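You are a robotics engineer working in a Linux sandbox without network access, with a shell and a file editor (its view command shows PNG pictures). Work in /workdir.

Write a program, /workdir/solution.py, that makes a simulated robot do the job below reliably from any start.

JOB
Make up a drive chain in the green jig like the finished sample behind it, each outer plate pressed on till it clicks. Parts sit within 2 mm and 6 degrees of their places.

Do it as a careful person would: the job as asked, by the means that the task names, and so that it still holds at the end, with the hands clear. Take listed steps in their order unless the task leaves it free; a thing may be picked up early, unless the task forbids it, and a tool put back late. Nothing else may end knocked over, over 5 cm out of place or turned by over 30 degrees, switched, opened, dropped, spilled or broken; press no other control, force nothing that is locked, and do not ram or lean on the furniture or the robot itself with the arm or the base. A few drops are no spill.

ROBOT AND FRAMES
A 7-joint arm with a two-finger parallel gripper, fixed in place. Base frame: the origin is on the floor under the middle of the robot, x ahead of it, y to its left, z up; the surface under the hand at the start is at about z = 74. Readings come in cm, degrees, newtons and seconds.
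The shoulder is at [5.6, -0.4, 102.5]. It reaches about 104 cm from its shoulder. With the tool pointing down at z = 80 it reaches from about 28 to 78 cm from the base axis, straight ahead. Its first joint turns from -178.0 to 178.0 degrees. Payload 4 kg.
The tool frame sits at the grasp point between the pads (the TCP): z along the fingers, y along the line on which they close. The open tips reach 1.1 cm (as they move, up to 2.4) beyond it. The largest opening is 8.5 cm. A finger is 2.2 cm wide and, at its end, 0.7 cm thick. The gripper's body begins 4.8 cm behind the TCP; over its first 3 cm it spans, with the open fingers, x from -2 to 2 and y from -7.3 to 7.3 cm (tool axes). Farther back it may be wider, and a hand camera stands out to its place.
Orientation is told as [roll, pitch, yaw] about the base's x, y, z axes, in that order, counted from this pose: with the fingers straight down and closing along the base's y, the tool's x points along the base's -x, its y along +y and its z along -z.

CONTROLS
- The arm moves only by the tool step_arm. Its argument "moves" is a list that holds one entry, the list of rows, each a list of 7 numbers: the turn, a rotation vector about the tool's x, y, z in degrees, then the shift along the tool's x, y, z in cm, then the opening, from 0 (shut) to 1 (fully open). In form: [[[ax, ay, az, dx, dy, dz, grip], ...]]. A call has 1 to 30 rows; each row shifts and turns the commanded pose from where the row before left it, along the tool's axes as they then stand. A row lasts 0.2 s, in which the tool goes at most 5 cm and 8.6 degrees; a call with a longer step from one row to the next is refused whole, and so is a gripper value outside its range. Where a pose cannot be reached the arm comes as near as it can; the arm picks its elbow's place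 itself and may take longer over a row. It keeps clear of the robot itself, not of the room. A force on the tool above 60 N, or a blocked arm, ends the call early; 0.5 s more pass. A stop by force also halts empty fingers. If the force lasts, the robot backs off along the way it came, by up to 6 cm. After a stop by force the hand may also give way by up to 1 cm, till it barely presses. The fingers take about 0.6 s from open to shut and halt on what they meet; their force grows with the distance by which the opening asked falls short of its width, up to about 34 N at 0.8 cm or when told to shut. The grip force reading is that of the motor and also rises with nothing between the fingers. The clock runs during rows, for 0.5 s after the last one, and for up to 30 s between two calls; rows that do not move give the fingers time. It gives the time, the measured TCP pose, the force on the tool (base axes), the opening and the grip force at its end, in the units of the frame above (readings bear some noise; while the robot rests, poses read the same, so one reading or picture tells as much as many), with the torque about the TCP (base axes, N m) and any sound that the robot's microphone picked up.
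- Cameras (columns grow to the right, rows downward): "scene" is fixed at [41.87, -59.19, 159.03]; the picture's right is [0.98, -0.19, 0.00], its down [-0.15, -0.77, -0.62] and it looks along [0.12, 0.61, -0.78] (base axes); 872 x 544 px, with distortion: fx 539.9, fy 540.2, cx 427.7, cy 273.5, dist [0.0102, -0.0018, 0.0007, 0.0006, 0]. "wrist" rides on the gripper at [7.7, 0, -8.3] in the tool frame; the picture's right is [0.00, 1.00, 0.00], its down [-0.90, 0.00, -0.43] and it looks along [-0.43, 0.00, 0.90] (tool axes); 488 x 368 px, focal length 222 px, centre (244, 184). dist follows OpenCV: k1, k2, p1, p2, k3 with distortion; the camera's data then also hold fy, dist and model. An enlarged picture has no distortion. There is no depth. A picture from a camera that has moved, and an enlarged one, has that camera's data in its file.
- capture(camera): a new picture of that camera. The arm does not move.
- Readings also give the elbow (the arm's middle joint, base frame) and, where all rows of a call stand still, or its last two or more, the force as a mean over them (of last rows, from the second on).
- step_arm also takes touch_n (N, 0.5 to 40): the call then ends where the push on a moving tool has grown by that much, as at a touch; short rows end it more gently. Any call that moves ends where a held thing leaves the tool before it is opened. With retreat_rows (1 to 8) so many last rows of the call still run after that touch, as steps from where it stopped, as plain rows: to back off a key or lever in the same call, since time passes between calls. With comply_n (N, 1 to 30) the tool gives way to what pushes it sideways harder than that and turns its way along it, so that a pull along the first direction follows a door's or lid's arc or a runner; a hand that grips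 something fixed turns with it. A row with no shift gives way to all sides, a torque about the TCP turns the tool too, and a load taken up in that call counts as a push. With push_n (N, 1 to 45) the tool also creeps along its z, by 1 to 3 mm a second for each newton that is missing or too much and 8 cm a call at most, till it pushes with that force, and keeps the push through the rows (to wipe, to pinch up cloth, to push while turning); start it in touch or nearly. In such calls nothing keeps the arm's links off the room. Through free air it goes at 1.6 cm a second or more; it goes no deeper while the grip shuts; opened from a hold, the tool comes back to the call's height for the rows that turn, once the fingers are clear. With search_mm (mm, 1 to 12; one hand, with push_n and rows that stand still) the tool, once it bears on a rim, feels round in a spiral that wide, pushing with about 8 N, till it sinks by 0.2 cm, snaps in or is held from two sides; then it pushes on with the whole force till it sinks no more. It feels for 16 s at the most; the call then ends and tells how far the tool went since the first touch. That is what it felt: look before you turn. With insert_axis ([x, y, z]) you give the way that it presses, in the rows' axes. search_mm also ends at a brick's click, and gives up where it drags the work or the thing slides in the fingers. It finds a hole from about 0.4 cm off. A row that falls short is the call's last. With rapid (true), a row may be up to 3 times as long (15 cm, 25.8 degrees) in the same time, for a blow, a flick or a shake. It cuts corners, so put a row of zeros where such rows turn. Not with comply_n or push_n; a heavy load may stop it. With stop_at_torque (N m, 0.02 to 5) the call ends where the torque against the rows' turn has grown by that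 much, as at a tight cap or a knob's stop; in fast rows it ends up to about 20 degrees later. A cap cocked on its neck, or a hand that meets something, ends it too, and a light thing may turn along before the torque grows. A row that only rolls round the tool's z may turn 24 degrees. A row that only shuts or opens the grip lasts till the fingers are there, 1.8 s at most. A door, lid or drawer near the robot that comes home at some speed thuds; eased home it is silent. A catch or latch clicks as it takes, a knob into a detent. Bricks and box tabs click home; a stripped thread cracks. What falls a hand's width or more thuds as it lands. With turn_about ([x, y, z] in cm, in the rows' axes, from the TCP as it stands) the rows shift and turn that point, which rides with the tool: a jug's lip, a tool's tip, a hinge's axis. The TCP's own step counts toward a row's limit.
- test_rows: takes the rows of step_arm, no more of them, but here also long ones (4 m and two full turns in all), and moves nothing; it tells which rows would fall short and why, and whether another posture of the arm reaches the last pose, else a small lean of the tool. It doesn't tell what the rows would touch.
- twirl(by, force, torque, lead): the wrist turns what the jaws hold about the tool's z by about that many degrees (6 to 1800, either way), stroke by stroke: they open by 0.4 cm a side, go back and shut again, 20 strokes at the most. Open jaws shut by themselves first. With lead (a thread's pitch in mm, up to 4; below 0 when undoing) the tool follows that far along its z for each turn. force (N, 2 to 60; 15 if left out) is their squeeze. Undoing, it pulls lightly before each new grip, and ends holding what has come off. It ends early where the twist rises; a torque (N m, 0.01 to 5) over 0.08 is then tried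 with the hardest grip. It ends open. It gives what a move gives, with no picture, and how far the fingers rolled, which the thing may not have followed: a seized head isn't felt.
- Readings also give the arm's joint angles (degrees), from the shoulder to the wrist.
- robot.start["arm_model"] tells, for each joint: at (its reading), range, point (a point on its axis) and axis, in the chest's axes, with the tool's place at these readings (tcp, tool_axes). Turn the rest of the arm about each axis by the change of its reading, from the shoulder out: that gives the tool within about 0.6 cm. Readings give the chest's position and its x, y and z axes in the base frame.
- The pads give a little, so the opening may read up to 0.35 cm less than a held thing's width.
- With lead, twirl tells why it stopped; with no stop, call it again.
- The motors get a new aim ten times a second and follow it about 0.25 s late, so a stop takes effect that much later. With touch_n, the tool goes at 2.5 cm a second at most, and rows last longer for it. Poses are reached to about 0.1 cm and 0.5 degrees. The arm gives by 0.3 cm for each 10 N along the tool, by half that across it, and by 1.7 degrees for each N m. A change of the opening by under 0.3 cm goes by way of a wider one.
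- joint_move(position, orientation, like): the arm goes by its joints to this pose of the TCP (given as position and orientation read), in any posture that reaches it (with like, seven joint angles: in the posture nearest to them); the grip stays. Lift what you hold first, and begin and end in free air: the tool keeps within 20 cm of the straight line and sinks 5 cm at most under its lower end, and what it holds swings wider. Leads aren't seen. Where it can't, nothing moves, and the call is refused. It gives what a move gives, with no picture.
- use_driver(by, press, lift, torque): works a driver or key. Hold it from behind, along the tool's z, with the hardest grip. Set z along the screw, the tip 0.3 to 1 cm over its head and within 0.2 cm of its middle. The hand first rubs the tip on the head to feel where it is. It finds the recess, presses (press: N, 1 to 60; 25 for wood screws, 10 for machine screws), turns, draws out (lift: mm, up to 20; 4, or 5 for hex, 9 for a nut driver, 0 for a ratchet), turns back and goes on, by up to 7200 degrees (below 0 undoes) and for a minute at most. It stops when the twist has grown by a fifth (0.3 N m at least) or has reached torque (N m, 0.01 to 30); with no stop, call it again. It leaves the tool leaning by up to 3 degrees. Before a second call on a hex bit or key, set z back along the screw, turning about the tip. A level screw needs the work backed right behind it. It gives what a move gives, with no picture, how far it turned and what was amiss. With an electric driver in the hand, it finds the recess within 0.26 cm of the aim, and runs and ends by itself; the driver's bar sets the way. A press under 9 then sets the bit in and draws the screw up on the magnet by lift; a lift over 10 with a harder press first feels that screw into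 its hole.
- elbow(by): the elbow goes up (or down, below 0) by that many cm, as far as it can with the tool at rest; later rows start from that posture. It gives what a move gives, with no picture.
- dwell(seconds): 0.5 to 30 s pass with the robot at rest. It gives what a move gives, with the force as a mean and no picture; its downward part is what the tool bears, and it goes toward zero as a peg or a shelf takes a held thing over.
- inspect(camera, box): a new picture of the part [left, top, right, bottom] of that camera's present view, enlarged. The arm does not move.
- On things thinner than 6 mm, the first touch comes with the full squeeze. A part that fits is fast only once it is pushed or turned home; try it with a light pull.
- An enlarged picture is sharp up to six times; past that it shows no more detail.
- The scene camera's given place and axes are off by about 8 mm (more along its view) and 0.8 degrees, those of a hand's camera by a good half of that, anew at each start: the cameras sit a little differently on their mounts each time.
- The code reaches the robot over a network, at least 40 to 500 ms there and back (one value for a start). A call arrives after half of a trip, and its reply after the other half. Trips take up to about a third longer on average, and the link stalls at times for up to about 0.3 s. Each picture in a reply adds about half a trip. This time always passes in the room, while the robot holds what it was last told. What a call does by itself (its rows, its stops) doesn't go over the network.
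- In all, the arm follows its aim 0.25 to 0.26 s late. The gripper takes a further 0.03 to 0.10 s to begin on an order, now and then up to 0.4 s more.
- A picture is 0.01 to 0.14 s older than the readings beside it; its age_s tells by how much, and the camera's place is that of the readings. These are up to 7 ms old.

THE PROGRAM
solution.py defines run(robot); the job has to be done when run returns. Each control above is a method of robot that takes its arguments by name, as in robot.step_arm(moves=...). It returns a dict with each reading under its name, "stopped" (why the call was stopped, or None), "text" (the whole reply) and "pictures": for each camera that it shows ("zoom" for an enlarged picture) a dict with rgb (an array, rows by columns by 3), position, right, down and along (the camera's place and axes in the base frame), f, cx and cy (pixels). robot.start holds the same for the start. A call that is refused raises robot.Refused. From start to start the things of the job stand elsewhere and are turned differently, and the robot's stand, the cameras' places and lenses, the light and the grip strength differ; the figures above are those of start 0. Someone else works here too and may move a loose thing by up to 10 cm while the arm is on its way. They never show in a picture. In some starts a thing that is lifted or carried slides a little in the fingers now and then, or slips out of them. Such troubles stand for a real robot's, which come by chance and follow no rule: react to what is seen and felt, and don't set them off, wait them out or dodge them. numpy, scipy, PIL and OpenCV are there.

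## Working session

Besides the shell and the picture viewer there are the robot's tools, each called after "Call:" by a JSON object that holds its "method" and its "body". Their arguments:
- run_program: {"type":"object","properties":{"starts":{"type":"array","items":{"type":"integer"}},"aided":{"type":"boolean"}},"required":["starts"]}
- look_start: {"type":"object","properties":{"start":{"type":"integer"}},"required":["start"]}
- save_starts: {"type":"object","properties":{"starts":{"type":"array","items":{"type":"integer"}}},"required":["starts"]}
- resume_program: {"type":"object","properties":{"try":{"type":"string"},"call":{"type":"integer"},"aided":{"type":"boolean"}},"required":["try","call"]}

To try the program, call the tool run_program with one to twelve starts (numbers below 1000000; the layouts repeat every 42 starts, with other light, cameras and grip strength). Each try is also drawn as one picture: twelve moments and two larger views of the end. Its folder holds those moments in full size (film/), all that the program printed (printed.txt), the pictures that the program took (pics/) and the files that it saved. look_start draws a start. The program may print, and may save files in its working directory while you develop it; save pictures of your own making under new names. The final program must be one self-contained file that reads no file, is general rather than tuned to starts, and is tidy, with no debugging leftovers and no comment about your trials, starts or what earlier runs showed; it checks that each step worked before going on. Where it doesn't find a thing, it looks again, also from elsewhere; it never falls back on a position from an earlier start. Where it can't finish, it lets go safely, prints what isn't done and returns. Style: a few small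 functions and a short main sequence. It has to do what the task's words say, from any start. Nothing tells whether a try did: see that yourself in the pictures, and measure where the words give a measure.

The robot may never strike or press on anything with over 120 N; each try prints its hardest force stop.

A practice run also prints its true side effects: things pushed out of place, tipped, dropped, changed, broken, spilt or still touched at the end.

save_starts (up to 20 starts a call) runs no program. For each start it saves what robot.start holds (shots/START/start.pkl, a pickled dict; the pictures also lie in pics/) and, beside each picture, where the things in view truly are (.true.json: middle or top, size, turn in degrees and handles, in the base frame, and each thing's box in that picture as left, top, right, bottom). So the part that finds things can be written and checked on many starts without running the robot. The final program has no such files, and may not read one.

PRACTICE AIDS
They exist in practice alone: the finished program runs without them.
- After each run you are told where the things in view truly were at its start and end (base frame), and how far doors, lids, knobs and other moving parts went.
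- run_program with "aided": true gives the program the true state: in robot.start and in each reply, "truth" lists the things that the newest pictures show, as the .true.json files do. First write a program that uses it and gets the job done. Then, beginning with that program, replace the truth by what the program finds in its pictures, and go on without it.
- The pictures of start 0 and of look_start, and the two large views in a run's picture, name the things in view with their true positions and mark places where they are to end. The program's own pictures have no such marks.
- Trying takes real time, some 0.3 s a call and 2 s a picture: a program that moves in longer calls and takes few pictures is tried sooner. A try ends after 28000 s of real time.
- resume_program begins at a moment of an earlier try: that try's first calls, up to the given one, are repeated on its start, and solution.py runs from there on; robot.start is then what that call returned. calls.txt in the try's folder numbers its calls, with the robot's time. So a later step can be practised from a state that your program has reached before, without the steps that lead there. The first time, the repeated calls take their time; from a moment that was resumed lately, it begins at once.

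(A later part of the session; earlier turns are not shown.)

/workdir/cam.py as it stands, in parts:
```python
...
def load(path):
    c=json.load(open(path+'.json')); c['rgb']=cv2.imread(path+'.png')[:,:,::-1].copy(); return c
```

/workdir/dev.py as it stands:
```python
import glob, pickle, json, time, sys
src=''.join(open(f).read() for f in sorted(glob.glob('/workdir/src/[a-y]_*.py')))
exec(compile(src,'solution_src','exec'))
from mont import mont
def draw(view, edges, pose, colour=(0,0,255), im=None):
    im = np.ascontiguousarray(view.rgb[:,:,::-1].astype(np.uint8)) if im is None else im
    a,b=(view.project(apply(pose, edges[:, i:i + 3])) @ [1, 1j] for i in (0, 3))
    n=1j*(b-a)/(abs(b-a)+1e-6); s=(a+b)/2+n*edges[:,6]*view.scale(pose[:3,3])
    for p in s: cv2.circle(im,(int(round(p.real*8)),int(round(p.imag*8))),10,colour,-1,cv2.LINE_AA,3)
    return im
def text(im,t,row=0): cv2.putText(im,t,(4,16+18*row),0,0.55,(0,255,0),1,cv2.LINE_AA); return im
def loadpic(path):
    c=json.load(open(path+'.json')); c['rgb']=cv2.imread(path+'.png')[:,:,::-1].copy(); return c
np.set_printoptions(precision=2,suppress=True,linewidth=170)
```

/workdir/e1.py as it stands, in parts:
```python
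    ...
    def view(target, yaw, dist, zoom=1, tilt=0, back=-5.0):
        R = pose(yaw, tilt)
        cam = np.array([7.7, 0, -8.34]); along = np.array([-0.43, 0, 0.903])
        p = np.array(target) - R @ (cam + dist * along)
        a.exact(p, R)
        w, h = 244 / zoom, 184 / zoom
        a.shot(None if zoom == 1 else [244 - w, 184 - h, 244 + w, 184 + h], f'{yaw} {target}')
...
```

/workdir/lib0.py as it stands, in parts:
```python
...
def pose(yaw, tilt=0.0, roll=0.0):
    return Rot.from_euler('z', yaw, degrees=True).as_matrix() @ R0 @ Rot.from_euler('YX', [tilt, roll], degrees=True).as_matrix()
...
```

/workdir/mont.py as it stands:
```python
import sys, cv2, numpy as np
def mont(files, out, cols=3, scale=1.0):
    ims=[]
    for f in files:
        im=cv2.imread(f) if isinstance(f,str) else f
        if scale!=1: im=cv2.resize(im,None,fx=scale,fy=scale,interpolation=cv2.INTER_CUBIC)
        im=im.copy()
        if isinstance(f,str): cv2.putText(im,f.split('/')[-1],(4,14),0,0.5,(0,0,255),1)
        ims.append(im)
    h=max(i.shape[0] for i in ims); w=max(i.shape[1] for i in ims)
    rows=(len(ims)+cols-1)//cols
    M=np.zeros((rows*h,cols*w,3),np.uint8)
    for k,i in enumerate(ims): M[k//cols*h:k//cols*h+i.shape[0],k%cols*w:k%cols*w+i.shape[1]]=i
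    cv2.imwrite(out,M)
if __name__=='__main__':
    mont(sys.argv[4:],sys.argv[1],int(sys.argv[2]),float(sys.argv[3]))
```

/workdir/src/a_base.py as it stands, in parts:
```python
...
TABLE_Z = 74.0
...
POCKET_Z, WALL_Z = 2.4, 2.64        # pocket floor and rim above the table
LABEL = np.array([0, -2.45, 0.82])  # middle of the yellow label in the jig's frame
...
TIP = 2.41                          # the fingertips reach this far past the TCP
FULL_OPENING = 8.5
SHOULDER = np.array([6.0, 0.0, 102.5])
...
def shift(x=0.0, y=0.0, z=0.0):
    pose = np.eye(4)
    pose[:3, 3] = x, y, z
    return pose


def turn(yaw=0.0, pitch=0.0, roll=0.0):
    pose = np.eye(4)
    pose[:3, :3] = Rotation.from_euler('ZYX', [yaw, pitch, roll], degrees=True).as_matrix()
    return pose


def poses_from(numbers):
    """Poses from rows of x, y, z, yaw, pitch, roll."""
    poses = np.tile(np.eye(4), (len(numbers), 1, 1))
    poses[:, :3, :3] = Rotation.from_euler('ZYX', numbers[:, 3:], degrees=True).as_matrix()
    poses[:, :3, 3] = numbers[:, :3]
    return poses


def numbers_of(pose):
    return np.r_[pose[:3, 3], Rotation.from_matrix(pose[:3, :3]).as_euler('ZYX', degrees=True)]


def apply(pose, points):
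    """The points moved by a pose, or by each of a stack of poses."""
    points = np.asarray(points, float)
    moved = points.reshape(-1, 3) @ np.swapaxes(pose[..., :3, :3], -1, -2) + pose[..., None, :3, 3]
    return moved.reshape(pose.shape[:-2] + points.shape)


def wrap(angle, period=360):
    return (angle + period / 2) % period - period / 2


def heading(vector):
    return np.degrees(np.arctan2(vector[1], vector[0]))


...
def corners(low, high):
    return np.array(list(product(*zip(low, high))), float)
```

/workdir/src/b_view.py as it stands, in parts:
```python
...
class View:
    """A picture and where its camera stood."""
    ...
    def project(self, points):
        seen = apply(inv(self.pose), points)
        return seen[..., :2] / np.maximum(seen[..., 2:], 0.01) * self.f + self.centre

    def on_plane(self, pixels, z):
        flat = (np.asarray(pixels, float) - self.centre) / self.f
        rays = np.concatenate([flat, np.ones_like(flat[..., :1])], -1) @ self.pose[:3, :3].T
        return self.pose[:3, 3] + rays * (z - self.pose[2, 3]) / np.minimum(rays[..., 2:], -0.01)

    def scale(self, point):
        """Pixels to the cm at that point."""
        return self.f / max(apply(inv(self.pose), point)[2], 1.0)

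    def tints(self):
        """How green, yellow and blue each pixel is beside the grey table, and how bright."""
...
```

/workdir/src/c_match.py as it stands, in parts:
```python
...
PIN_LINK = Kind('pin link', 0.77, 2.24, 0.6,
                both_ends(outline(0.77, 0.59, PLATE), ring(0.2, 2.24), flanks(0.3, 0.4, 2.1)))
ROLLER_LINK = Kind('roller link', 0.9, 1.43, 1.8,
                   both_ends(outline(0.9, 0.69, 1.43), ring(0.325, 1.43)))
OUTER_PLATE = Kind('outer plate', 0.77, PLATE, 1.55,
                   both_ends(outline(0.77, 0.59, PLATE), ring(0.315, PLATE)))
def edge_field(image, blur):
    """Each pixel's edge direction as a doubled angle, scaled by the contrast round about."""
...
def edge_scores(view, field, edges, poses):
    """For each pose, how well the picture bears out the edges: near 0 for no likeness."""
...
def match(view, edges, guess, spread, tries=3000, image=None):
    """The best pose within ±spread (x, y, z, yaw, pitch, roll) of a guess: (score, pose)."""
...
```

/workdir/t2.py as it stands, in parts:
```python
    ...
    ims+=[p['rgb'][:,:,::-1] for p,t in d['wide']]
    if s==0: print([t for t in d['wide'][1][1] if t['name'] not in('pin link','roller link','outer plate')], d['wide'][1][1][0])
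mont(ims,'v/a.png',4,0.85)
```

View /workdir/v/a.png

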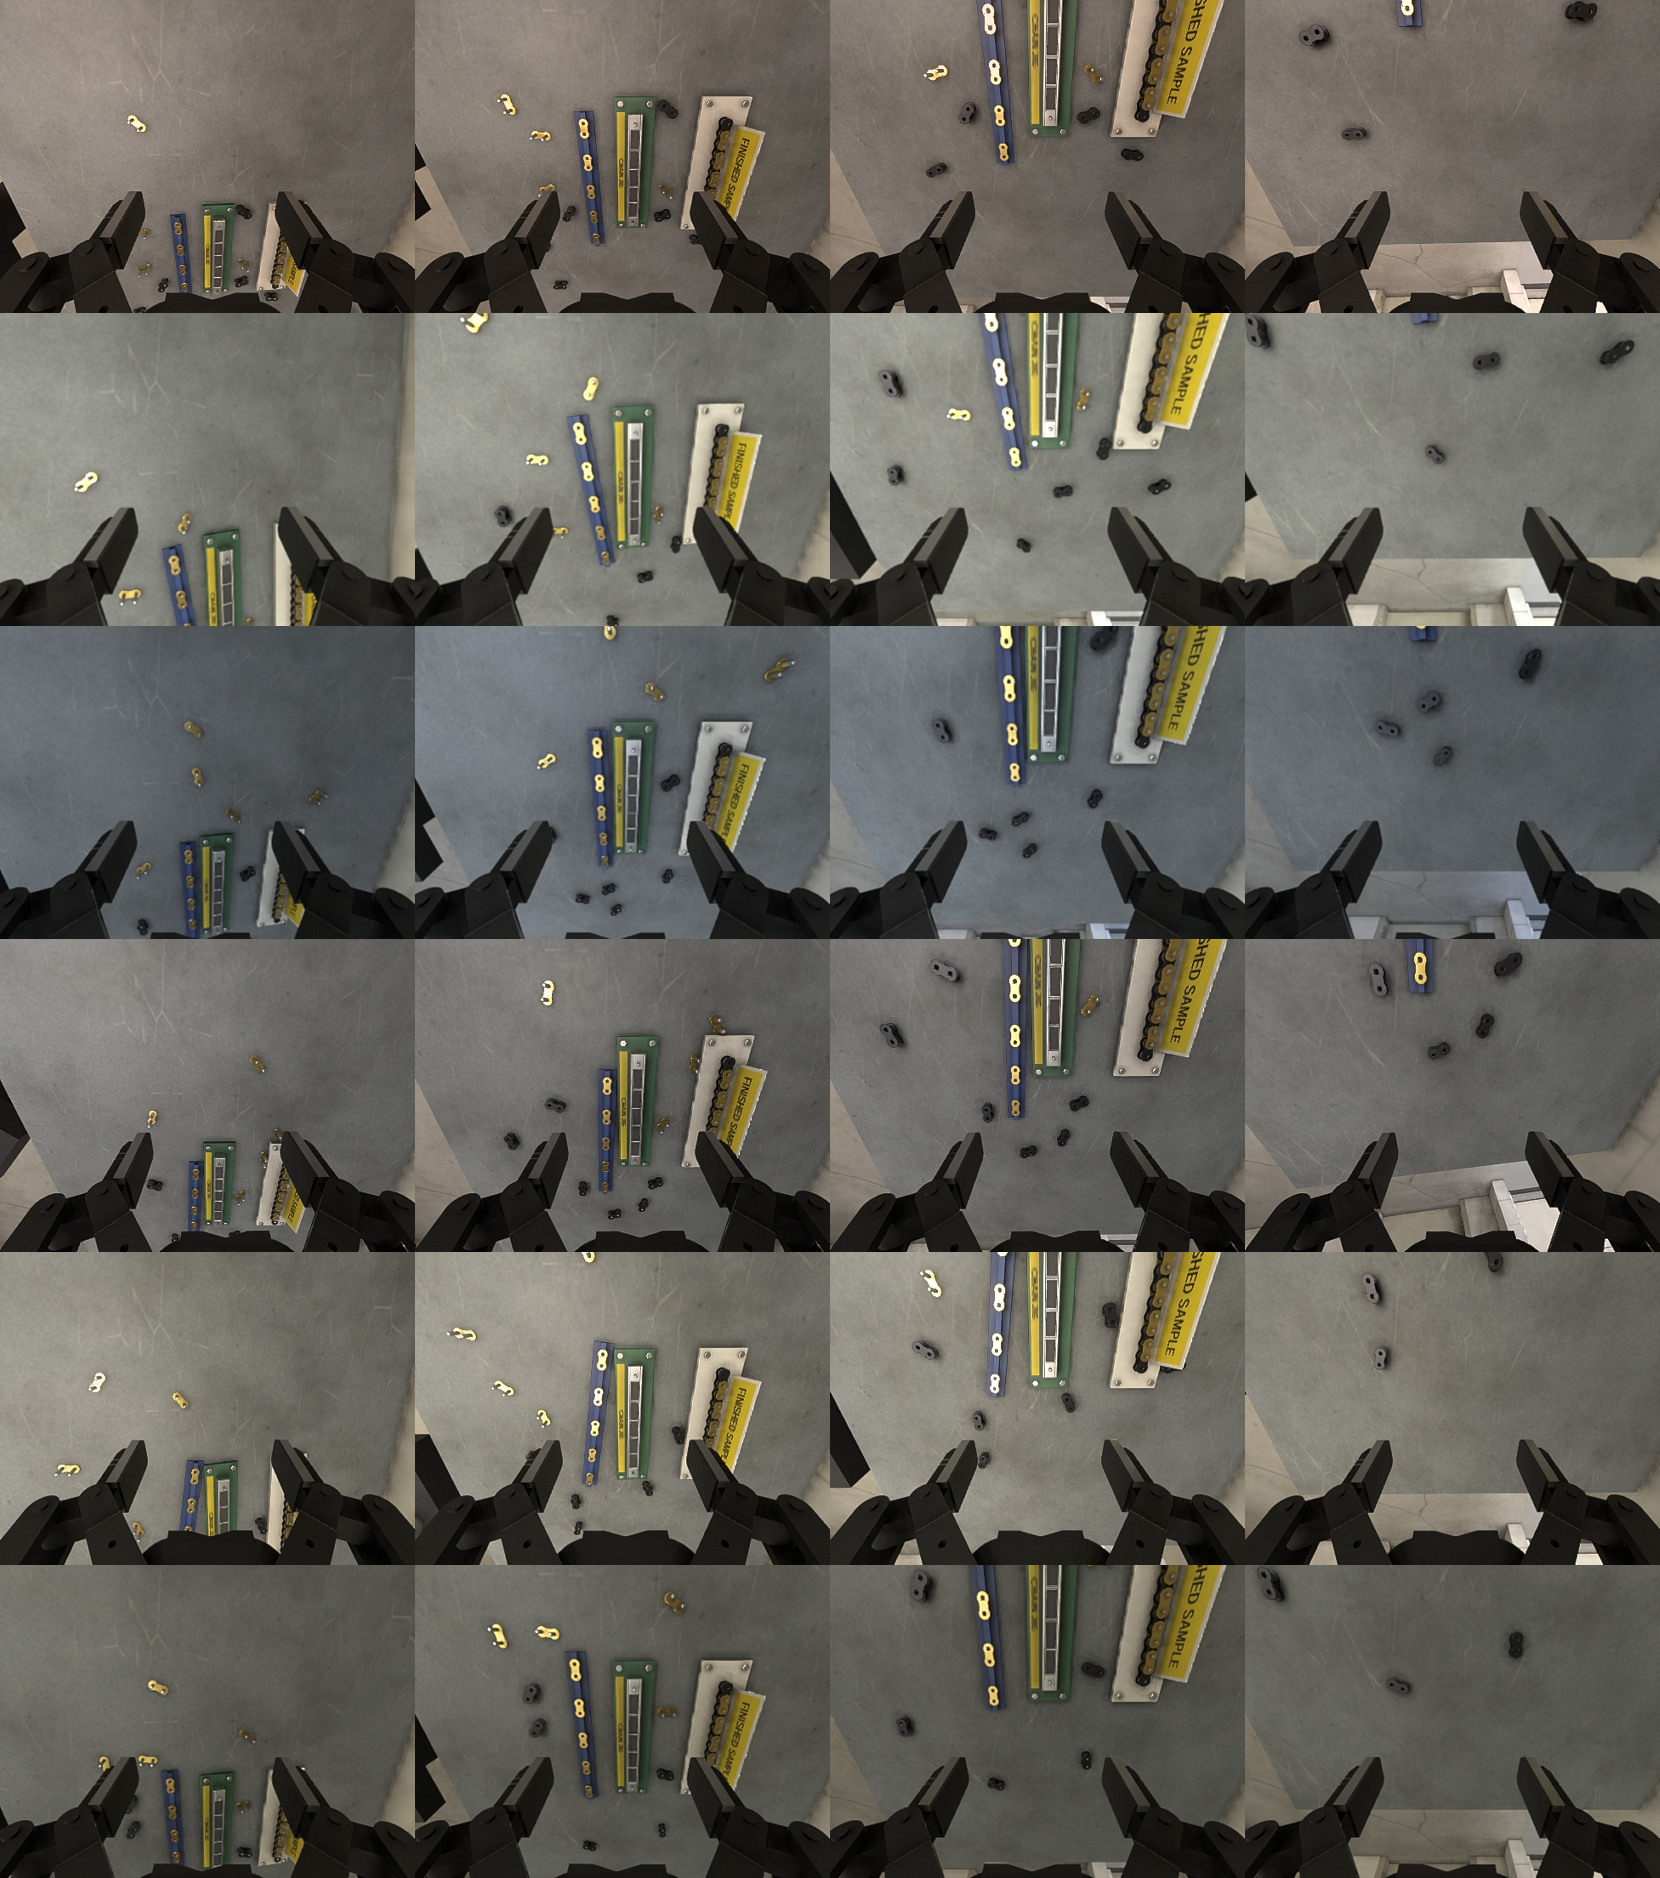

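```bash
cd /workdir; cat > src/f_survey.py <<'EOF'

# ---------------------------------------------------------------- finding the loose parts

Part = namedtuple('Part', 'kind pose')
Box = namedtuple('Box', 'pose low high')


def block(pose, length, width, height):
    return Box(pose, np.array([-length / 2, -width / 2, 0]), np.array([length / 2, width / 2, height]))


def fixtures(jig):
    """The jig and the sample with its sign, as boxes."""
    sample = jig @ shift(0, 15)
    bolts = [block(base @ shift(x, y * side), 1.2, 1.2, 1.35)
             for base, y in ((jig, 2.4), (sample, 3.0)) for x in (-13.4, 13.4) for side in (-1, 1)]
    sign = block(jig @ shift(0, 17.3, 1.0) @ turn(roll=-23), 20.4, 0.4, 4.9)
    return [block(jig, 28.8, 6.8, LABEL[2]), block(jig, 24, 2.4, WALL_Z), block(sample, 28.9, 8, 0.8),
            block(sample, 22.8, 1.8, 3.1), sign] + bolts


def blobs(view, boxes):
    """Pixels at which something of a part's size stands out from the table and the blue rail."""
    _, yellow, blue, level = view.tints()
    level = np.uint8(np.clip(128 + 64 * np.log(level + 0.02), 0, 255))
    shade = (level - cv2.medianBlur(level, 61).astype(float)) / 64
    on_rail = cv2.dilate(np.uint8(blue > 0.2), np.ones((7, 7))) > 0
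    odd = np.float32((yellow > 0.25) | (shade > 0.35) | (shade < -0.22) & ~on_rail)
    odd[FINGER_ROW:] = 0
    for box in boxes:
        rim = view.project(apply(box.pose, corners(box.low - 0.15, box.high + 0.15)))
        cv2.fillConvexPoly(odd, cv2.convexHull(np.int32(rim.clip(-9999, 9999))), 0)
    density = cv2.GaussianBlur(odd, (0, 0), 5)
    rows, columns = np.nonzero((density > 0.22) & (density == cv2.dilate(density, np.ones((21, 21)))))
    return np.column_stack([columns, rows])[np.argsort(-density[rows, columns])]


def rail_points(view):
    blue = cv2.morphologyEx(np.uint8(view.tints()[2][:FINGER_ROW] > 0.25), cv2.MORPH_OPEN, np.ones((3, 3)))
    return view.on_plane(np.argwhere(blue)[:, ::-1], TABLE_Z + 0.3)[:, :2]


def fit_rail(points):
    """The rail's pose from points all over it."""
    points = points[norm(points - np.median(points, axis=0), axis=1) < 24]
    yaw = heading(np.linalg.eigh(np.cov(points.T))[1][:, 1])
    middle = np.percentile(points @ turn(yaw)[:2, :2], [0.5, 99.5], axis=0).mean(0)
    return turn(yaw) @ shift(*middle, TABLE_Z)
EOF
sed -i 's/^FULL_OPENING = 8.5/FULL_OPENING = 8.5\nFINGER_ROW = 215                    # the fingers show below this row of the wrist picture/' src/a_base.py
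cat > t3.py <<'EOF'
from dev import *
ims=[]
for s in (0,2,17,20,33,5):
    d=pickle.load(open(f'runs/010_start{s}/data.pkl','rb')); jig=d['jig']
    truth={tuple(t['centre']):t for p,T in d['wide'] for t in T}; P=np.array(list(truth))
    seen=set(); false=[]; R=[]; errs=[]
    for p,T in d['wide']:
        v=View(p,d['mount']); im=np.ascontiguousarray(p['rgb'][:,:,::-1])
        R.append(rail_points(v))
        for b in blobs(v,fixtures(jig)):
            q=v.on_plane(b,74.9); dd=norm(P[:,:2]-q[:2],axis=1); i=dd.argmin()
            if dd[i]<2: seen.add(i); errs.append(dd[i])
            else: false.append(apply(inv(jig),q)[:2])
            cv2.circle(im,tuple(int(x) for x in b),4,(0,255,0) if dd[i]<2 else (0,0,255),-1)
        for box in fixtures(jig):
            cv2.polylines(im,[cv2.convexHull(np.int32(v.project(apply(box.pose,corners(box.low,box.high)))))],True,(255,0,255))
        if s in(0,20): ims.append(im)
    pl=[t for t in truth.values() if t['name']=='outer plate']
    print(s,len(P),'missed',[(truth[tuple(P[i])]['name'],apply(inv(jig),P[i])[:2]) for i in range(len(P)) if i not in seen],'false',np.array(false).round(0).tolist(),'err',np.sort(errs)[-4:])
    print('   rail',numbers_of(fit_rail(np.vstack(R)))[:4],np.mean([t['centre'] for t in pl],0),pl[0]['yaw'])
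mont([ims[i] for i in (1,2,5,6)],'v/a.png',2,1.5)
EOF
python3 t3.py
```

```text
0 16 missed [] false [[-3.0, -42.0], [12.0, 20.0], [-3.0, 4.0]] err [0.48 0.54 0.57 1.36]
   rail [60.41 -2.   74.   91.65] [60.54 -1.9  75.3 ] -89.0
2 16 missed [] false [[-11.0, 20.0], [-15.0, 13.0], [21.0, -42.0], [-2.0, 4.0], [9.0, 24.0], [44.0, -42.0]] err [0.58 0.81 0.81 1.27]
   rail [56.63 34.24 74.   96.88] [56.66 34.32 75.3 ] -84.0
17 16 missed [] false [[-2.0, -42.0], [-10.0, 20.0], [1.0, 10.0]] err [0.75 0.85 1.21 1.21]
   rail [63.    9.05 74.   91.28] [63.12  9.2  75.3 ] -89.0
20 16 missed [] false [[-26.0, -42.0], [-21.0, -42.0], [-10.0, 20.0], [-5.0, 10.0]] err [0.8  0.86 1.21 1.56]
   rail [  26.21  -55.39   74.   -137.45] [ 26.62 -55.26  75.3 ] -138.0
33 16 missed [] false [[1.0, 9.0], [-9.0, 10.0], [-15.0, 12.0], [17.0, -40.0], [-5.0, 10.0]] err [1.3  1.31 1.4  1.7 ]
   rail [56.61 26.82 74.   82.21] [56.48 26.72 75.3 ] -99.0
5 16 missed [] false [[-3.0, -40.0], [-15.0, 16.0], [-9.0, 10.0], [0.0, 10.0], [-4.0, 10.0], [1.0, 10.0], [-3.0, 10.0], [-4.0, -4.0], [1.0, -4.0]] err [0.9  0.98 1.58 1.63]
   rail [59.63 11.71 74.   91.14] [59.5 12.  75.3] -90.0
```

View /workdir/v/a.png

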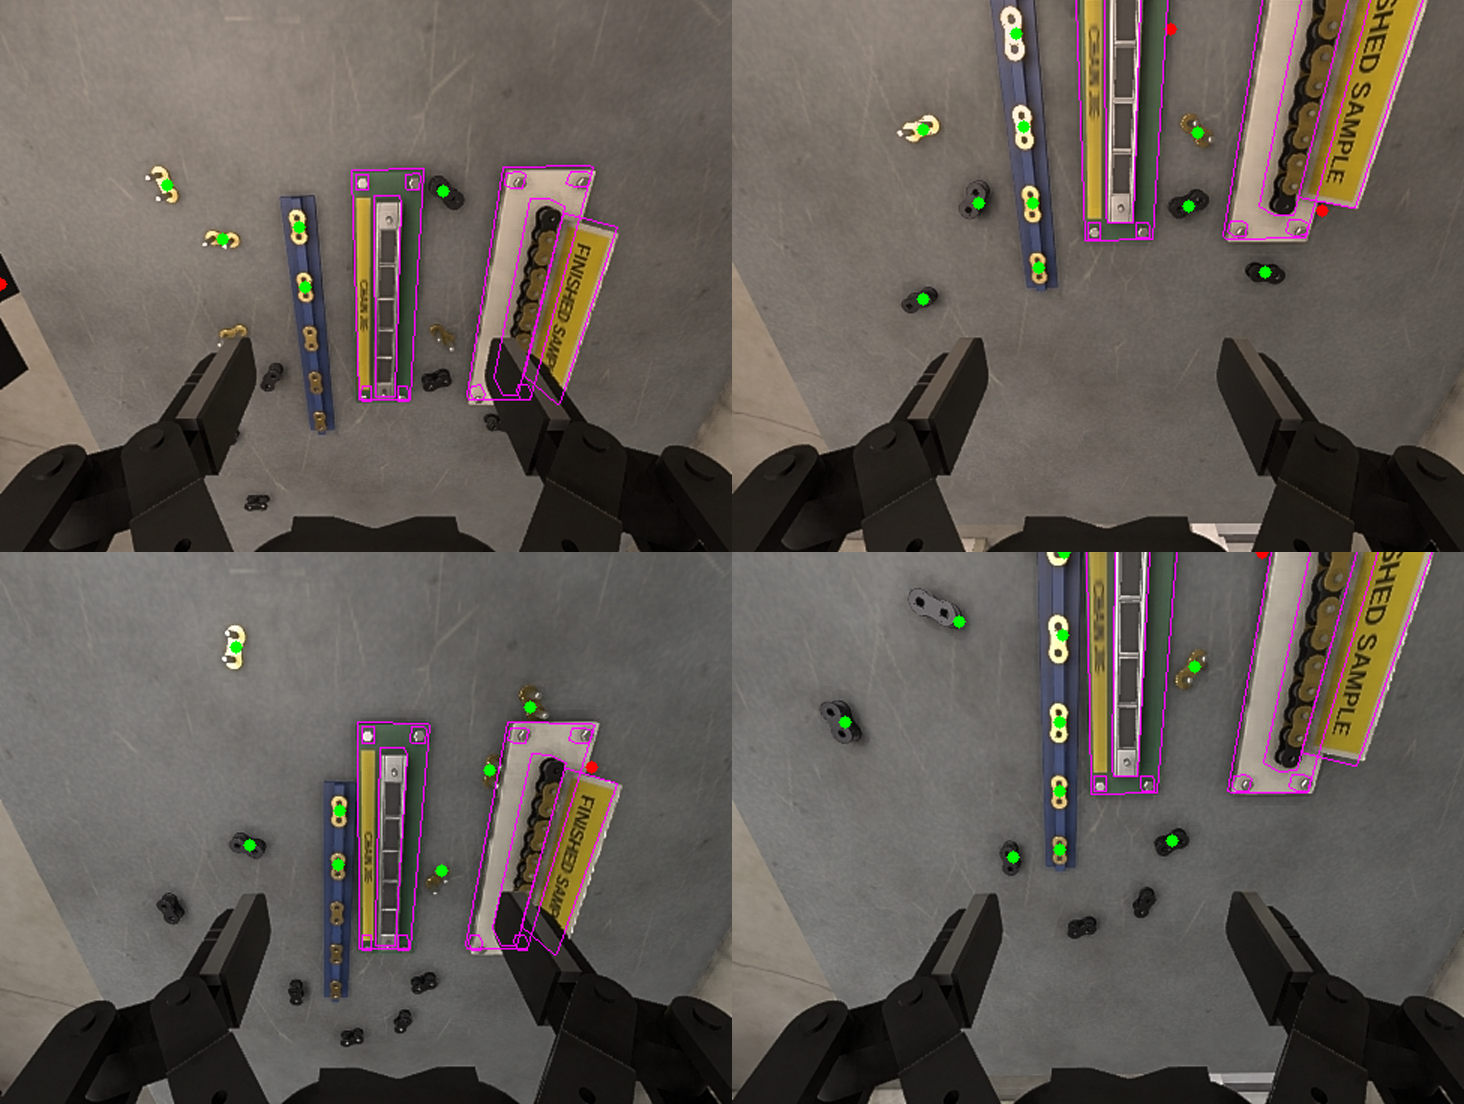

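```bash
cd /workdir; cat > t4.py <<'EOF'
from dev import *
rng=np.random.default_rng(1); ims=[]; rows=[]
H=[(PIN_LINK,0),(ROLLER_LINK,0),(OUTER_PLATE,1.2),(OUTER_PLATE,0)]
def mk(vd):
    v=View.__new__(View); v.__dict__.update(vd); v.rgb=v.rgb.astype(np.float32); return v
for s in map(int,sys.argv[1:]):
    d=pickle.load(open(f'runs/010_start{s}/data.pkl','rb'))
    for vd,t in d['zoom']:
        v=mk(vd); c=np.array(t['centre']); c0=c+np.r_[rng.uniform(-1.3,1.3,2),0]; out=[]
        for k,z in H:
            g=v.on_plane(v.project(c0),74+z+min(k.height,1.43)/2); sc,po=match(v,k.edges,shift(g[0],g[1],74+z),(1.9,1.9,0,90,0,0),6000)
            f=edge_field(np.log(v.rgb+12),max(.03*v.scale(c),.9)); n=len(k.edges)//2; m=np.arange(2*n)%n<26
            out.append((sc,k,po,edge_scores(v,f,k.edges[m],po[None])[0],edge_scores(v,f,k.edges[~m],po[None])[0]))
        i={'pin link':0,'roller link':1,'outer plate':2}[t['name']]; sc,k,po,_,_=out[i]
        e=norm(po[:2,3]-c[:2]); ey=wrap(numbers_of(po)[3]-t['yaw'],180)
        bad=e>.2 or abs(ey)>4 or max(o[0] for o in out[:3])>sc
        print(s,t['name'][:3],' '.join(f'{o[0]:.2f}({o[3]:.1f},{o[4]:.1f})' for o in out),f'err {e:.2f} {ey:.1f}','BAD' if bad else '') if bad or sc<.6 or i==0 else 0
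        rows.append((i,sc))
        if bad or sc<.55: ims.append(text(draw(v,k.edges,po),f'{s} {sc:.2f}'))
rows=np.array(rows); print([np.sort(rows[rows[:,0]==i,1])[[0,1,2,-1]] for i in range(3)])
pickle.dump(ims,open(f'v/ims{sys.argv[1]}.pkl','wb'))
EOF
export OMP_NUM_THREADS=1; (timeout 500 python3 -u t4.py 0 2 17 > v/o1.txt &  timeout 500 python3 -u t4.py 20 33 5 > v/o2.txt; wait); cat v/o1.txt v/o2.txt; python3 -c "
import pickle;from mont import mont
i=pickle.load(open('v/ims0.pkl','rb'))+pickle.load(open('v/ims20.pkl','rb'));print(len(i));mont(i[:15],'v/a.png',5,0.7)"
```

```text
0 pin 0.83(0.9,0.9) 0.35(0.4,0.4) 0.41(0.6,0.3) 0.71(0.9,0.5) err 0.22 -1.0 BAD
0 pin 0.76(0.9,0.8) 0.33(0.3,0.5) 0.55(0.7,0.5) 0.80(1.0,0.7) err 0.20 -1.1 
0 pin 0.75(0.9,0.8) 0.34(0.4,0.3) 0.43(0.6,0.3) 0.69(1.0,0.4) err 0.32 -1.5 BAD
0 out 0.30(0.7,-0.0) 0.52(0.2,1.1) 1.05(1.1,1.2) 0.63(0.7,0.7) err 0.22 -0.6 BAD
0 pin 0.58(0.8,0.5) 0.38(0.4,0.4) 0.61(0.8,0.5) 0.64(0.7,0.5) err 0.14 -1.3 BAD
0 pin 0.83(1.0,0.8) 0.24(0.3,0.3) 0.56(0.7,0.5) 0.74(1.1,0.4) err 0.29 -0.8 BAD
0 rol 0.15(0.3,0.1) 0.72(0.8,0.6) 0.31(0.4,0.2) 0.22(0.4,-0.0) err 0.37 -0.0 BAD
0 rol 0.09(0.1,0.1) 0.89(0.9,1.0) 0.37(0.0,1.0) 0.28(0.2,0.5) err 0.46 -1.5 BAD
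0 rol 0.23(0.4,0.1) 0.90(0.9,1.1) 0.38(0.0,1.0) 0.27(0.0,0.7) err 0.29 -0.8 BAD
2 pin 0.78(0.8,1.0) 0.30(0.3,0.4) 0.74(1.0,0.4) 0.55(0.8,0.4) err 0.39 -0.2 BAD
2 pin 0.71(0.7,0.9) 0.33(0.4,0.3) 0.72(0.9,0.6) 0.55(0.7,0.6) err 0.29 -0.2 BAD
2 pin 0.78(1.0,0.8) 0.36(0.5,0.3) 0.80(1.0,0.7) 0.73(1.0,0.6) err 0.12 -0.6 BAD
2 out 0.29(0.5,0.2) 0.46(0.4,0.8) 0.68(0.7,0.9) 0.42(0.5,0.5) err 0.26 0.3 BAD
2 pin 0.71(0.8,0.9) 0.30(0.4,0.3) 0.69(1.0,0.5) 0.61(0.9,0.5) err 0.22 -0.7 BAD
2 pin 0.53(0.7,0.5) 0.42(0.5,0.4) 0.68(0.9,0.5) 0.52(0.6,0.5) err 0.25 -1.6 BAD
2 rol 0.21(0.3,0.2) 0.55(0.7,0.4) 0.26(0.5,0.1) 0.27(0.2,0.5) err 0.40 -0.4 BAD
2 rol 0.26(0.2,0.3) 0.74(0.8,0.8) 0.32(0.0,0.9) 0.31(0.5,0.1) err 0.66 -0.8 BAD
2 rol 0.21(0.3,0.2) 0.83(0.7,1.1) 0.39(0.0,1.1) 0.28(0.4,0.2) err 0.38 -0.8 BAD
2 rol 0.19(0.4,0.1) 0.73(0.8,0.7) 0.29(0.4,0.1) 0.24(0.4,0.1) err 0.58 1.4 BAD
2 rol 0.33(0.3,0.4) 0.60(0.6,0.6) 0.25(0.2,0.3) 0.21(0.2,0.3) err 0.24 -0.4 BAD
2 rol 0.28(0.3,0.3) 0.72(0.7,0.9) 0.32(0.0,0.9) 0.24(0.1,0.4) err 0.22 0.2 BAD
17 pin 0.79(0.9,0.8) 0.34(0.5,0.2) 0.63(0.9,0.4) 0.60(0.9,0.4) err 0.13 0.1 
17 pin 0.79(1.0,0.7) 0.40(0.4,0.5) 0.72(0.9,0.6) 0.77(1.0,0.5) err 0.08 -0.0 
17 pin 0.66(0.9,0.6) 0.43(0.5,0.5) 0.62(0.8,0.4) 0.64(0.8,0.4) err 0.10 0.2 
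17 pin 0.81(0.9,0.9) 0.29(0.5,0.0) 0.70(0.9,0.5) 0.68(0.9,0.5) err 0.28 -0.4 BAD
17 pin 0.54(0.6,0.6) 0.36(0.5,0.3) 0.54(0.8,0.2) 0.51(0.8,0.3) err 0.22 2.3 BAD
17 rol 0.17(0.3,0.0) 0.75(0.8,0.8) 0.30(0.2,0.5) 0.24(0.2,0.4) err 0.21 -0.0 BAD
17 out 0.32(0.6,0.1) 0.47(0.4,0.7) 0.88(0.9,1.1) 0.53(0.6,0.7) err 0.26 -1.0 BAD
17 rol 0.22(0.2,0.3) 0.83(0.8,1.0) 0.36(0.0,1.0) 0.27(0.0,0.8) err 0.31 -0.4 BAD
17 rol 0.17(0.4,-0.0) 0.69(0.8,0.6) 0.35(0.5,0.1) 0.28(0.4,0.1) err 0.32 -0.5 BAD
[array([0.53, 0.54, 0.58, 0.83]), array([0.55, 0.6 , 0.65, 0.95]), array([0.68, 0.74, 0.76, 1.1 ])]
20 pin 0.64(0.7,0.7) 0.38(0.4,0.5) 0.62(0.9,0.4) 0.49(0.6,0.4) err 0.12 0.4 
20 pin 0.55(0.6,0.6) 0.36(0.4,0.4) 0.52(0.7,0.2) 0.40(0.6,0.1) err 0.15 1.1 
20 pin 0.51(0.7,0.5) 0.38(0.5,0.4) 0.53(0.8,0.2) 0.42(0.7,0.1) err 0.19 0.5 BAD
20 pin 0.75(0.9,0.8) 0.36(0.4,0.4) 0.48(0.6,0.5) 0.67(0.9,0.5) err 0.38 0.1 BAD
20 rol 0.18(0.4,-0.0) 0.77(0.8,0.9) 0.35(0.2,0.6) 0.28(0.4,0.1) err 0.55 0.9 BAD
20 out 0.30(0.6,0.1) 0.47(0.4,0.7) 0.85(0.9,1.0) 0.53(0.6,0.6) err 0.24 0.1 BAD
20 pin 0.59(0.9,0.4) 0.42(0.5,0.5) 0.62(0.9,0.4) 0.62(0.9,0.5) err 0.17 0.8 BAD
20 rol 0.18(0.4,0.0) 0.67(0.7,0.7) 0.26(0.3,0.3) 0.25(0.4,0.0) err 0.29 0.7 BAD
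20 rol 0.24(0.3,0.2) 0.84(0.7,1.1) 0.35(0.0,1.0) 0.27(0.2,0.5) err 0.56 -0.3 BAD
20 rol 0.19(0.3,0.1) 0.73(0.7,0.8) 0.30(0.2,0.5) 0.24(0.1,0.4) err 0.46 -0.2 BAD
20 out 0.36(0.6,0.3) 0.44(0.3,0.7) 1.00(1.1,1.1) 0.54(0.7,0.5) err 0.32 0.2 BAD
20 out 0.29(0.6,0.1) 0.44(0.3,0.7) 0.91(1.0,1.1) 0.53(0.7,0.5) err 0.23 0.3 BAD
20 out 0.33(0.6,0.2) 0.44(0.3,0.7) 0.87(1.0,1.0) 0.53(0.7,0.5) err 0.21 0.0 BAD
20 out 0.31(0.6,0.1) 0.52(0.4,0.8) 0.82(0.8,1.0) 0.51(0.6,0.5) err 0.36 0.2 BAD
20 rol 0.27(0.4,0.2) 0.56(0.6,0.6) 0.35(0.5,0.2) 0.32(0.4,0.2) err 0.13 1.1 
33 pin 0.71(0.8,0.7) 0.27(0.4,0.2) 0.43(0.6,0.3) 0.62(0.8,0.4) err 0.22 -0.4 BAD
33 pin 0.71(0.7,0.9) 0.28(0.3,0.3) 0.40(0.5,0.4) 0.57(0.7,0.5) err 0.31 0.1 BAD
33 pin 0.56(0.8,0.5) 0.12(0.1,0.2) 0.18(0.3,0.1) 0.20(0.3,0.2) err 0.45 1.0 BAD
33 pin 0.67(0.6,0.8) 0.23(0.4,0.1) 0.37(0.5,0.3) 0.59(0.7,0.5) err 0.49 -1.3 BAD
33 pin 0.63(0.6,0.8) 0.28(0.3,0.3) 0.36(0.5,0.2) 0.56(0.8,0.4) err 0.48 2.0 BAD
33 out 0.49(1.1,0.0) 0.37(-0.0,1.1) 0.93(1.0,1.1) 1.02(1.1,1.1) err 0.25 0.5 BAD
33 rol 0.19(0.4,0.0) 0.81(0.8,1.0) 0.42(0.3,0.7) 0.39(0.0,1.1) err 0.41 0.2 BAD
33 rol 0.21(0.4,0.1) 0.40(0.6,0.2) 0.35(0.5,0.2) 0.26(0.4,0.1) err 0.43 0.5 BAD
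33 rol 0.18(0.2,0.2) 0.88(0.9,1.2) 0.44(0.1,1.2) 0.34(0.0,1.0) err 0.31 0.6 BAD
33 rol 0.26(0.4,0.2) 0.76(0.8,0.9) 0.38(0.2,0.8) 0.32(0.0,0.9) err 0.31 0.5 BAD
33 out 0.48(1.1,0.0) 0.36(0.0,1.1) 0.93(1.0,1.1) 1.02(1.1,1.1) err 0.21 0.6 BAD
5 pin 0.72(0.9,0.8) 0.33(0.4,0.3) 0.49(0.6,0.4) 0.59(0.9,0.3) err 0.17 1.2 
5 pin 0.69(0.7,0.7) 0.35(0.4,0.3) 0.41(0.6,0.2) 0.52(0.8,0.1) err 0.36 0.3 BAD
5 pin 0.62(0.7,0.6) 0.31(0.4,0.3) 0.39(0.5,0.2) 0.51(0.7,0.3) err 0.29 -1.3 BAD
5 pin 0.59(0.6,0.7) 0.20(0.2,0.2) 0.36(0.5,0.1) 0.57(0.8,0.4) err 0.58 3.0 BAD
5 pin 0.78(0.8,1.0) 0.27(0.3,0.3) 0.45(0.6,0.4) 0.67(0.9,0.6) err 0.39 1.2 BAD
5 rol 0.20(0.3,0.1) 0.72(0.8,0.7) 0.37(0.3,0.6) 0.30(0.2,0.5) err 0.45 0.8 BAD
5 rol 0.20(0.2,0.2) 0.76(0.8,1.0) 0.43(0.3,0.7) 0.36(0.0,1.0) err 0.38 1.1 BAD
5 out 0.49(1.0,0.2) 0.36(0.0,1.0) 0.93(1.0,1.1) 0.96(1.0,1.2) err 0.25 1.0 BAD
5 out 0.45(1.1,-0.0) 0.36(0.1,0.9) 0.89(1.0,1.1) 1.01(1.1,1.2) err 0.21 0.8 BAD
5 out 0.45(1.1,-0.1) 0.37(0.1,0.9) 0.90(1.0,1.0) 1.03(1.1,1.2) err 0.33 0.9 BAD
5 rol 0.18(0.2,0.2) 0.70(0.8,0.6) 0.25(0.3,0.1) 0.27(0.4,0.1) err 0.30 0.8 BAD
5 rol 0.22(0.5,0.0) 0.71(0.8,0.7) 0.38(0.3,0.6) 0.35(0.2,0.6) err 0.63 1.4 BAD
5 out 0.54(1.0,0.3) 0.35(0.0,1.0) 0.90(1.0,1.1) 0.95(1.0,1.2) err 0.28 1.0 BAD
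5 rol 0.32(0.6,0.1) 0.60(0.8,0.4) 0.36(0.5,0.1) 0.35(0.6,0.1) err 0.43 0.4 BAD
5 rol 0.29(0.4,0.3) 0.68(0.7,0.7) 0.41(0.3,0.8) 0.34(0.0,1.0) err 0.23 2.9 BAD
[array([0.51, 0.55, 0.56, 0.78]), array([0.4 , 0.56, 0.6 , 0.88]), array([0.82, 0.85, 0.87, 1.  ])]
64
```

View /workdir/v/a.png

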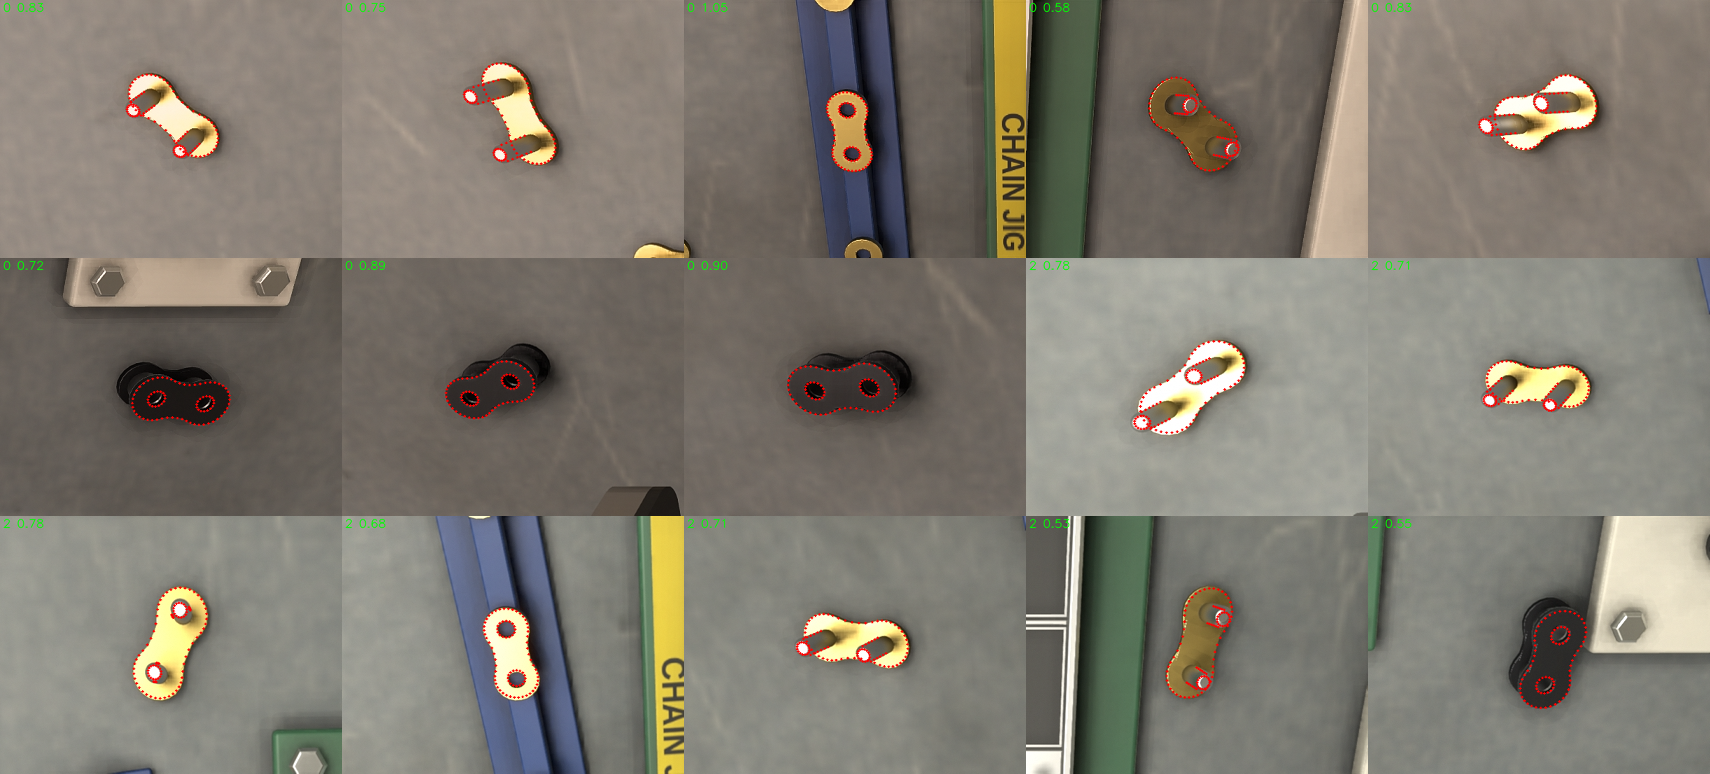

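```bash
cd /workdir; cat > t5.py <<'EOF'
from dev import *
H={'pin link':(PIN_LINK,0,.23),'roller link':(ROLLER_LINK,0,1.43),'outer plate':(OUTER_PLATE,1.2,.23)}
def mk(vd):
    v=View.__new__(View); v.__dict__.update(vd); v.rgb=v.rgb.astype(np.float32); return v
for s in map(int,sys.argv[1:]):
    d=pickle.load(open(f'runs/010_start{s}/data.pkl','rb')); obs=[]; zs={}
    for vd,t in d['zoom']:
        v=mk(vd); k,z,h=H[t['name']]; c=np.r_[t['centre'][:2],74+z]
        sc,po=match(v,k.edges,shift(*c)@turn(t['yaw']),(1.8,1.8,2.5,5,0,0),4000)
        zs.setdefault(t['name'][:3],[]).append(round((v.pose[2,3]-c[2])/(v.pose[2,3]-po[2,3]),3))
        obs.append((v,v.project(apply(po,[0,0,h])),c+[0,0,h]))
    print(s,'size ratio',{k:np.median(x) for k,x in zs.items()},'sizes',{t['name'][:3]:t['size'] for _,t in d['zoom']}, 'f',d['wide'][0][0]['f'],d['wide'][0][0].get('dist'))
    def res(x):
        out=[]
        for v,px,P in obs:
            q=apply(inv(v.told@poses_from(x[None,:6])[0]),P); u=q[:2]/q[2]; u=u*(1+x[6]+x[7]*(u@u))
            out.append((u*v.f+v.centre-px)/v.f*q[2])
        return np.ravel(out)
    for n in (6,7,8):
        f=least_squares(lambda x:res(np.r_[x,np.zeros(8-n)]),np.zeros(n),loss='soft_l1',f_scale=.05)
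        print('   ',f.x.round(3).tolist(),'rms',np.sqrt(np.mean(f.fun**2)).round(3))
    print('    calibrated',numbers_of(d['mount']))
EOF
export OMP_NUM_THREADS=1; (timeout 500 python3 -u t5.py 0 2 17 > v/o1.txt &  timeout 500 python3 -u t5.py 20 33 5 > v/o2.txt; wait); cat v/o1.txt v/o2.txt
```

```text
0 size ratio {'pin': np.float64(1.002), 'rol': np.float64(1.0110000000000001), 'out': np.float64(1.011)} sizes {'pin': [3.5, 1.6, 2.2], 'rol': [3.7, 1.8, 1.4], 'out': [3.5, 1.6, 0.2]} f 221.7 None
    [-0.122, -0.05, -0.348, -0.131, -0.05, 0.291] rms 0.026
    [-0.116, 0.03, 0.05, -0.14, -0.058, 0.441, -0.012] rms 0.025
    [-0.063, 0.115, 0.03, -0.153, -0.14, 0.587, -0.013, 0.008] rms 0.023
    calibrated [-0.05 -0.15 -0.66  0.62 -0.4  -0.05]
2 size ratio {'pin': np.float64(1.019), 'out': np.float64(1.03), 'rol': np.float64(1.0295)} sizes {'pin': [3.5, 1.6, 2.2], 'out': [3.5, 1.6, 0.2], 'rol': [3.7, 1.8, 1.4]} f 221.7 None
    [-0.003, -0.22, 0.485, 0.168, -0.002, -0.211] rms 0.035
    [-0.021, -0.18, 0.7, 0.169, 0.03, -0.138, -0.007] rms 0.034
    [-0.01, -0.137, 0.591, 0.164, 0.02, -0.068, -0.005, 0.003] rms 0.033
    calibrated [-0.02 -0.31 -0.23  0.29  0.07 -0.74]
17 size ratio {'pin': np.float64(1.009), 'rol': np.float64(1.015), 'out': np.float64(1.02)} sizes {'pin': [3.5, 1.6, 2.2], 'rol': [3.7, 1.8, 1.4], 'out': [3.5, 1.6, 0.2]} f 221.7 None
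    [0.19, -0.221, 0.122, -0.023, -0.011, 0.071] rms 0.03
    [0.198, -0.239, -0.021, -0.024, -0.026, 0.037, 0.005] rms 0.03
    [0.176, -0.198, -0.102, -0.022, 0.015, 0.105, 0.007, 0.002] rms 0.03
    calibrated [ 0.27 -0.39 -0.39  0.16 -0.27 -0.45]
20 size ratio {'pin': np.float64(1.01), 'rol': np.float64(1.023), 'out': np.float64(1.023)} sizes {'pin': [3.5, 1.6, 2.2], 'rol': [3.7, 1.8, 1.4], 'out': [3.5, 1.6, 0.2]} f 221.7 None
    [-0.562, 0.004, -0.55, 0.557, 0.033, 0.31] rms 0.029
    [-0.555, 0.059, -0.261, 0.552, 0.022, 0.412, -0.009] rms 0.028
    [-0.702, -0.137, 0.136, 0.587, 0.275, 0.087, -0.019, -0.012] rms 0.023
    calibrated [-0.68 -0.49 -1.27  0.1   0.14 -0.79]
33 size ratio {'pin': np.float64(0.973), 'out': np.float64(0.981), 'rol': np.float64(0.982)} sizes {'pin': [3.5, 1.6, 2.2], 'out': [3.5, 1.6, 0.2], 'rol': [3.7, 1.8, 1.4]} f 221.7 None
    [0.018, 0.008, -0.877, 0.272, -0.401, -0.22] rms 0.028
    [0.017, 0.101, -0.434, 0.262, -0.398, -0.054, -0.014] rms 0.027
    [-0.013, 0.002, -0.421, 0.273, -0.36, -0.222, -0.013, -0.004] rms 0.026
    calibrated [-0.11  0.15 -0.3  -0.02 -0.1   0.38]
5 size ratio {'pin': np.float64(0.977), 'rol': np.float64(0.98), 'out': np.float64(0.976)} sizes {'pin': [3.5, 1.6, 2.2], 'rol': [3.7, 1.8, 1.4], 'out': [3.5, 1.6, 0.2]} f 221.7 None
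    [0.248, 0.146, -0.03, 0.113, -0.33, 0.579] rms 0.026
    [0.268, 0.087, -0.31, 0.11, -0.362, 0.471, 0.009] rms 0.026
    [0.409, 0.157, -0.461, 0.077, -0.584, 0.587, 0.012, 0.008] rms 0.025
    calibrated [ 0.13  0.13  0.77 -0.63 -0.09  0.77]
```

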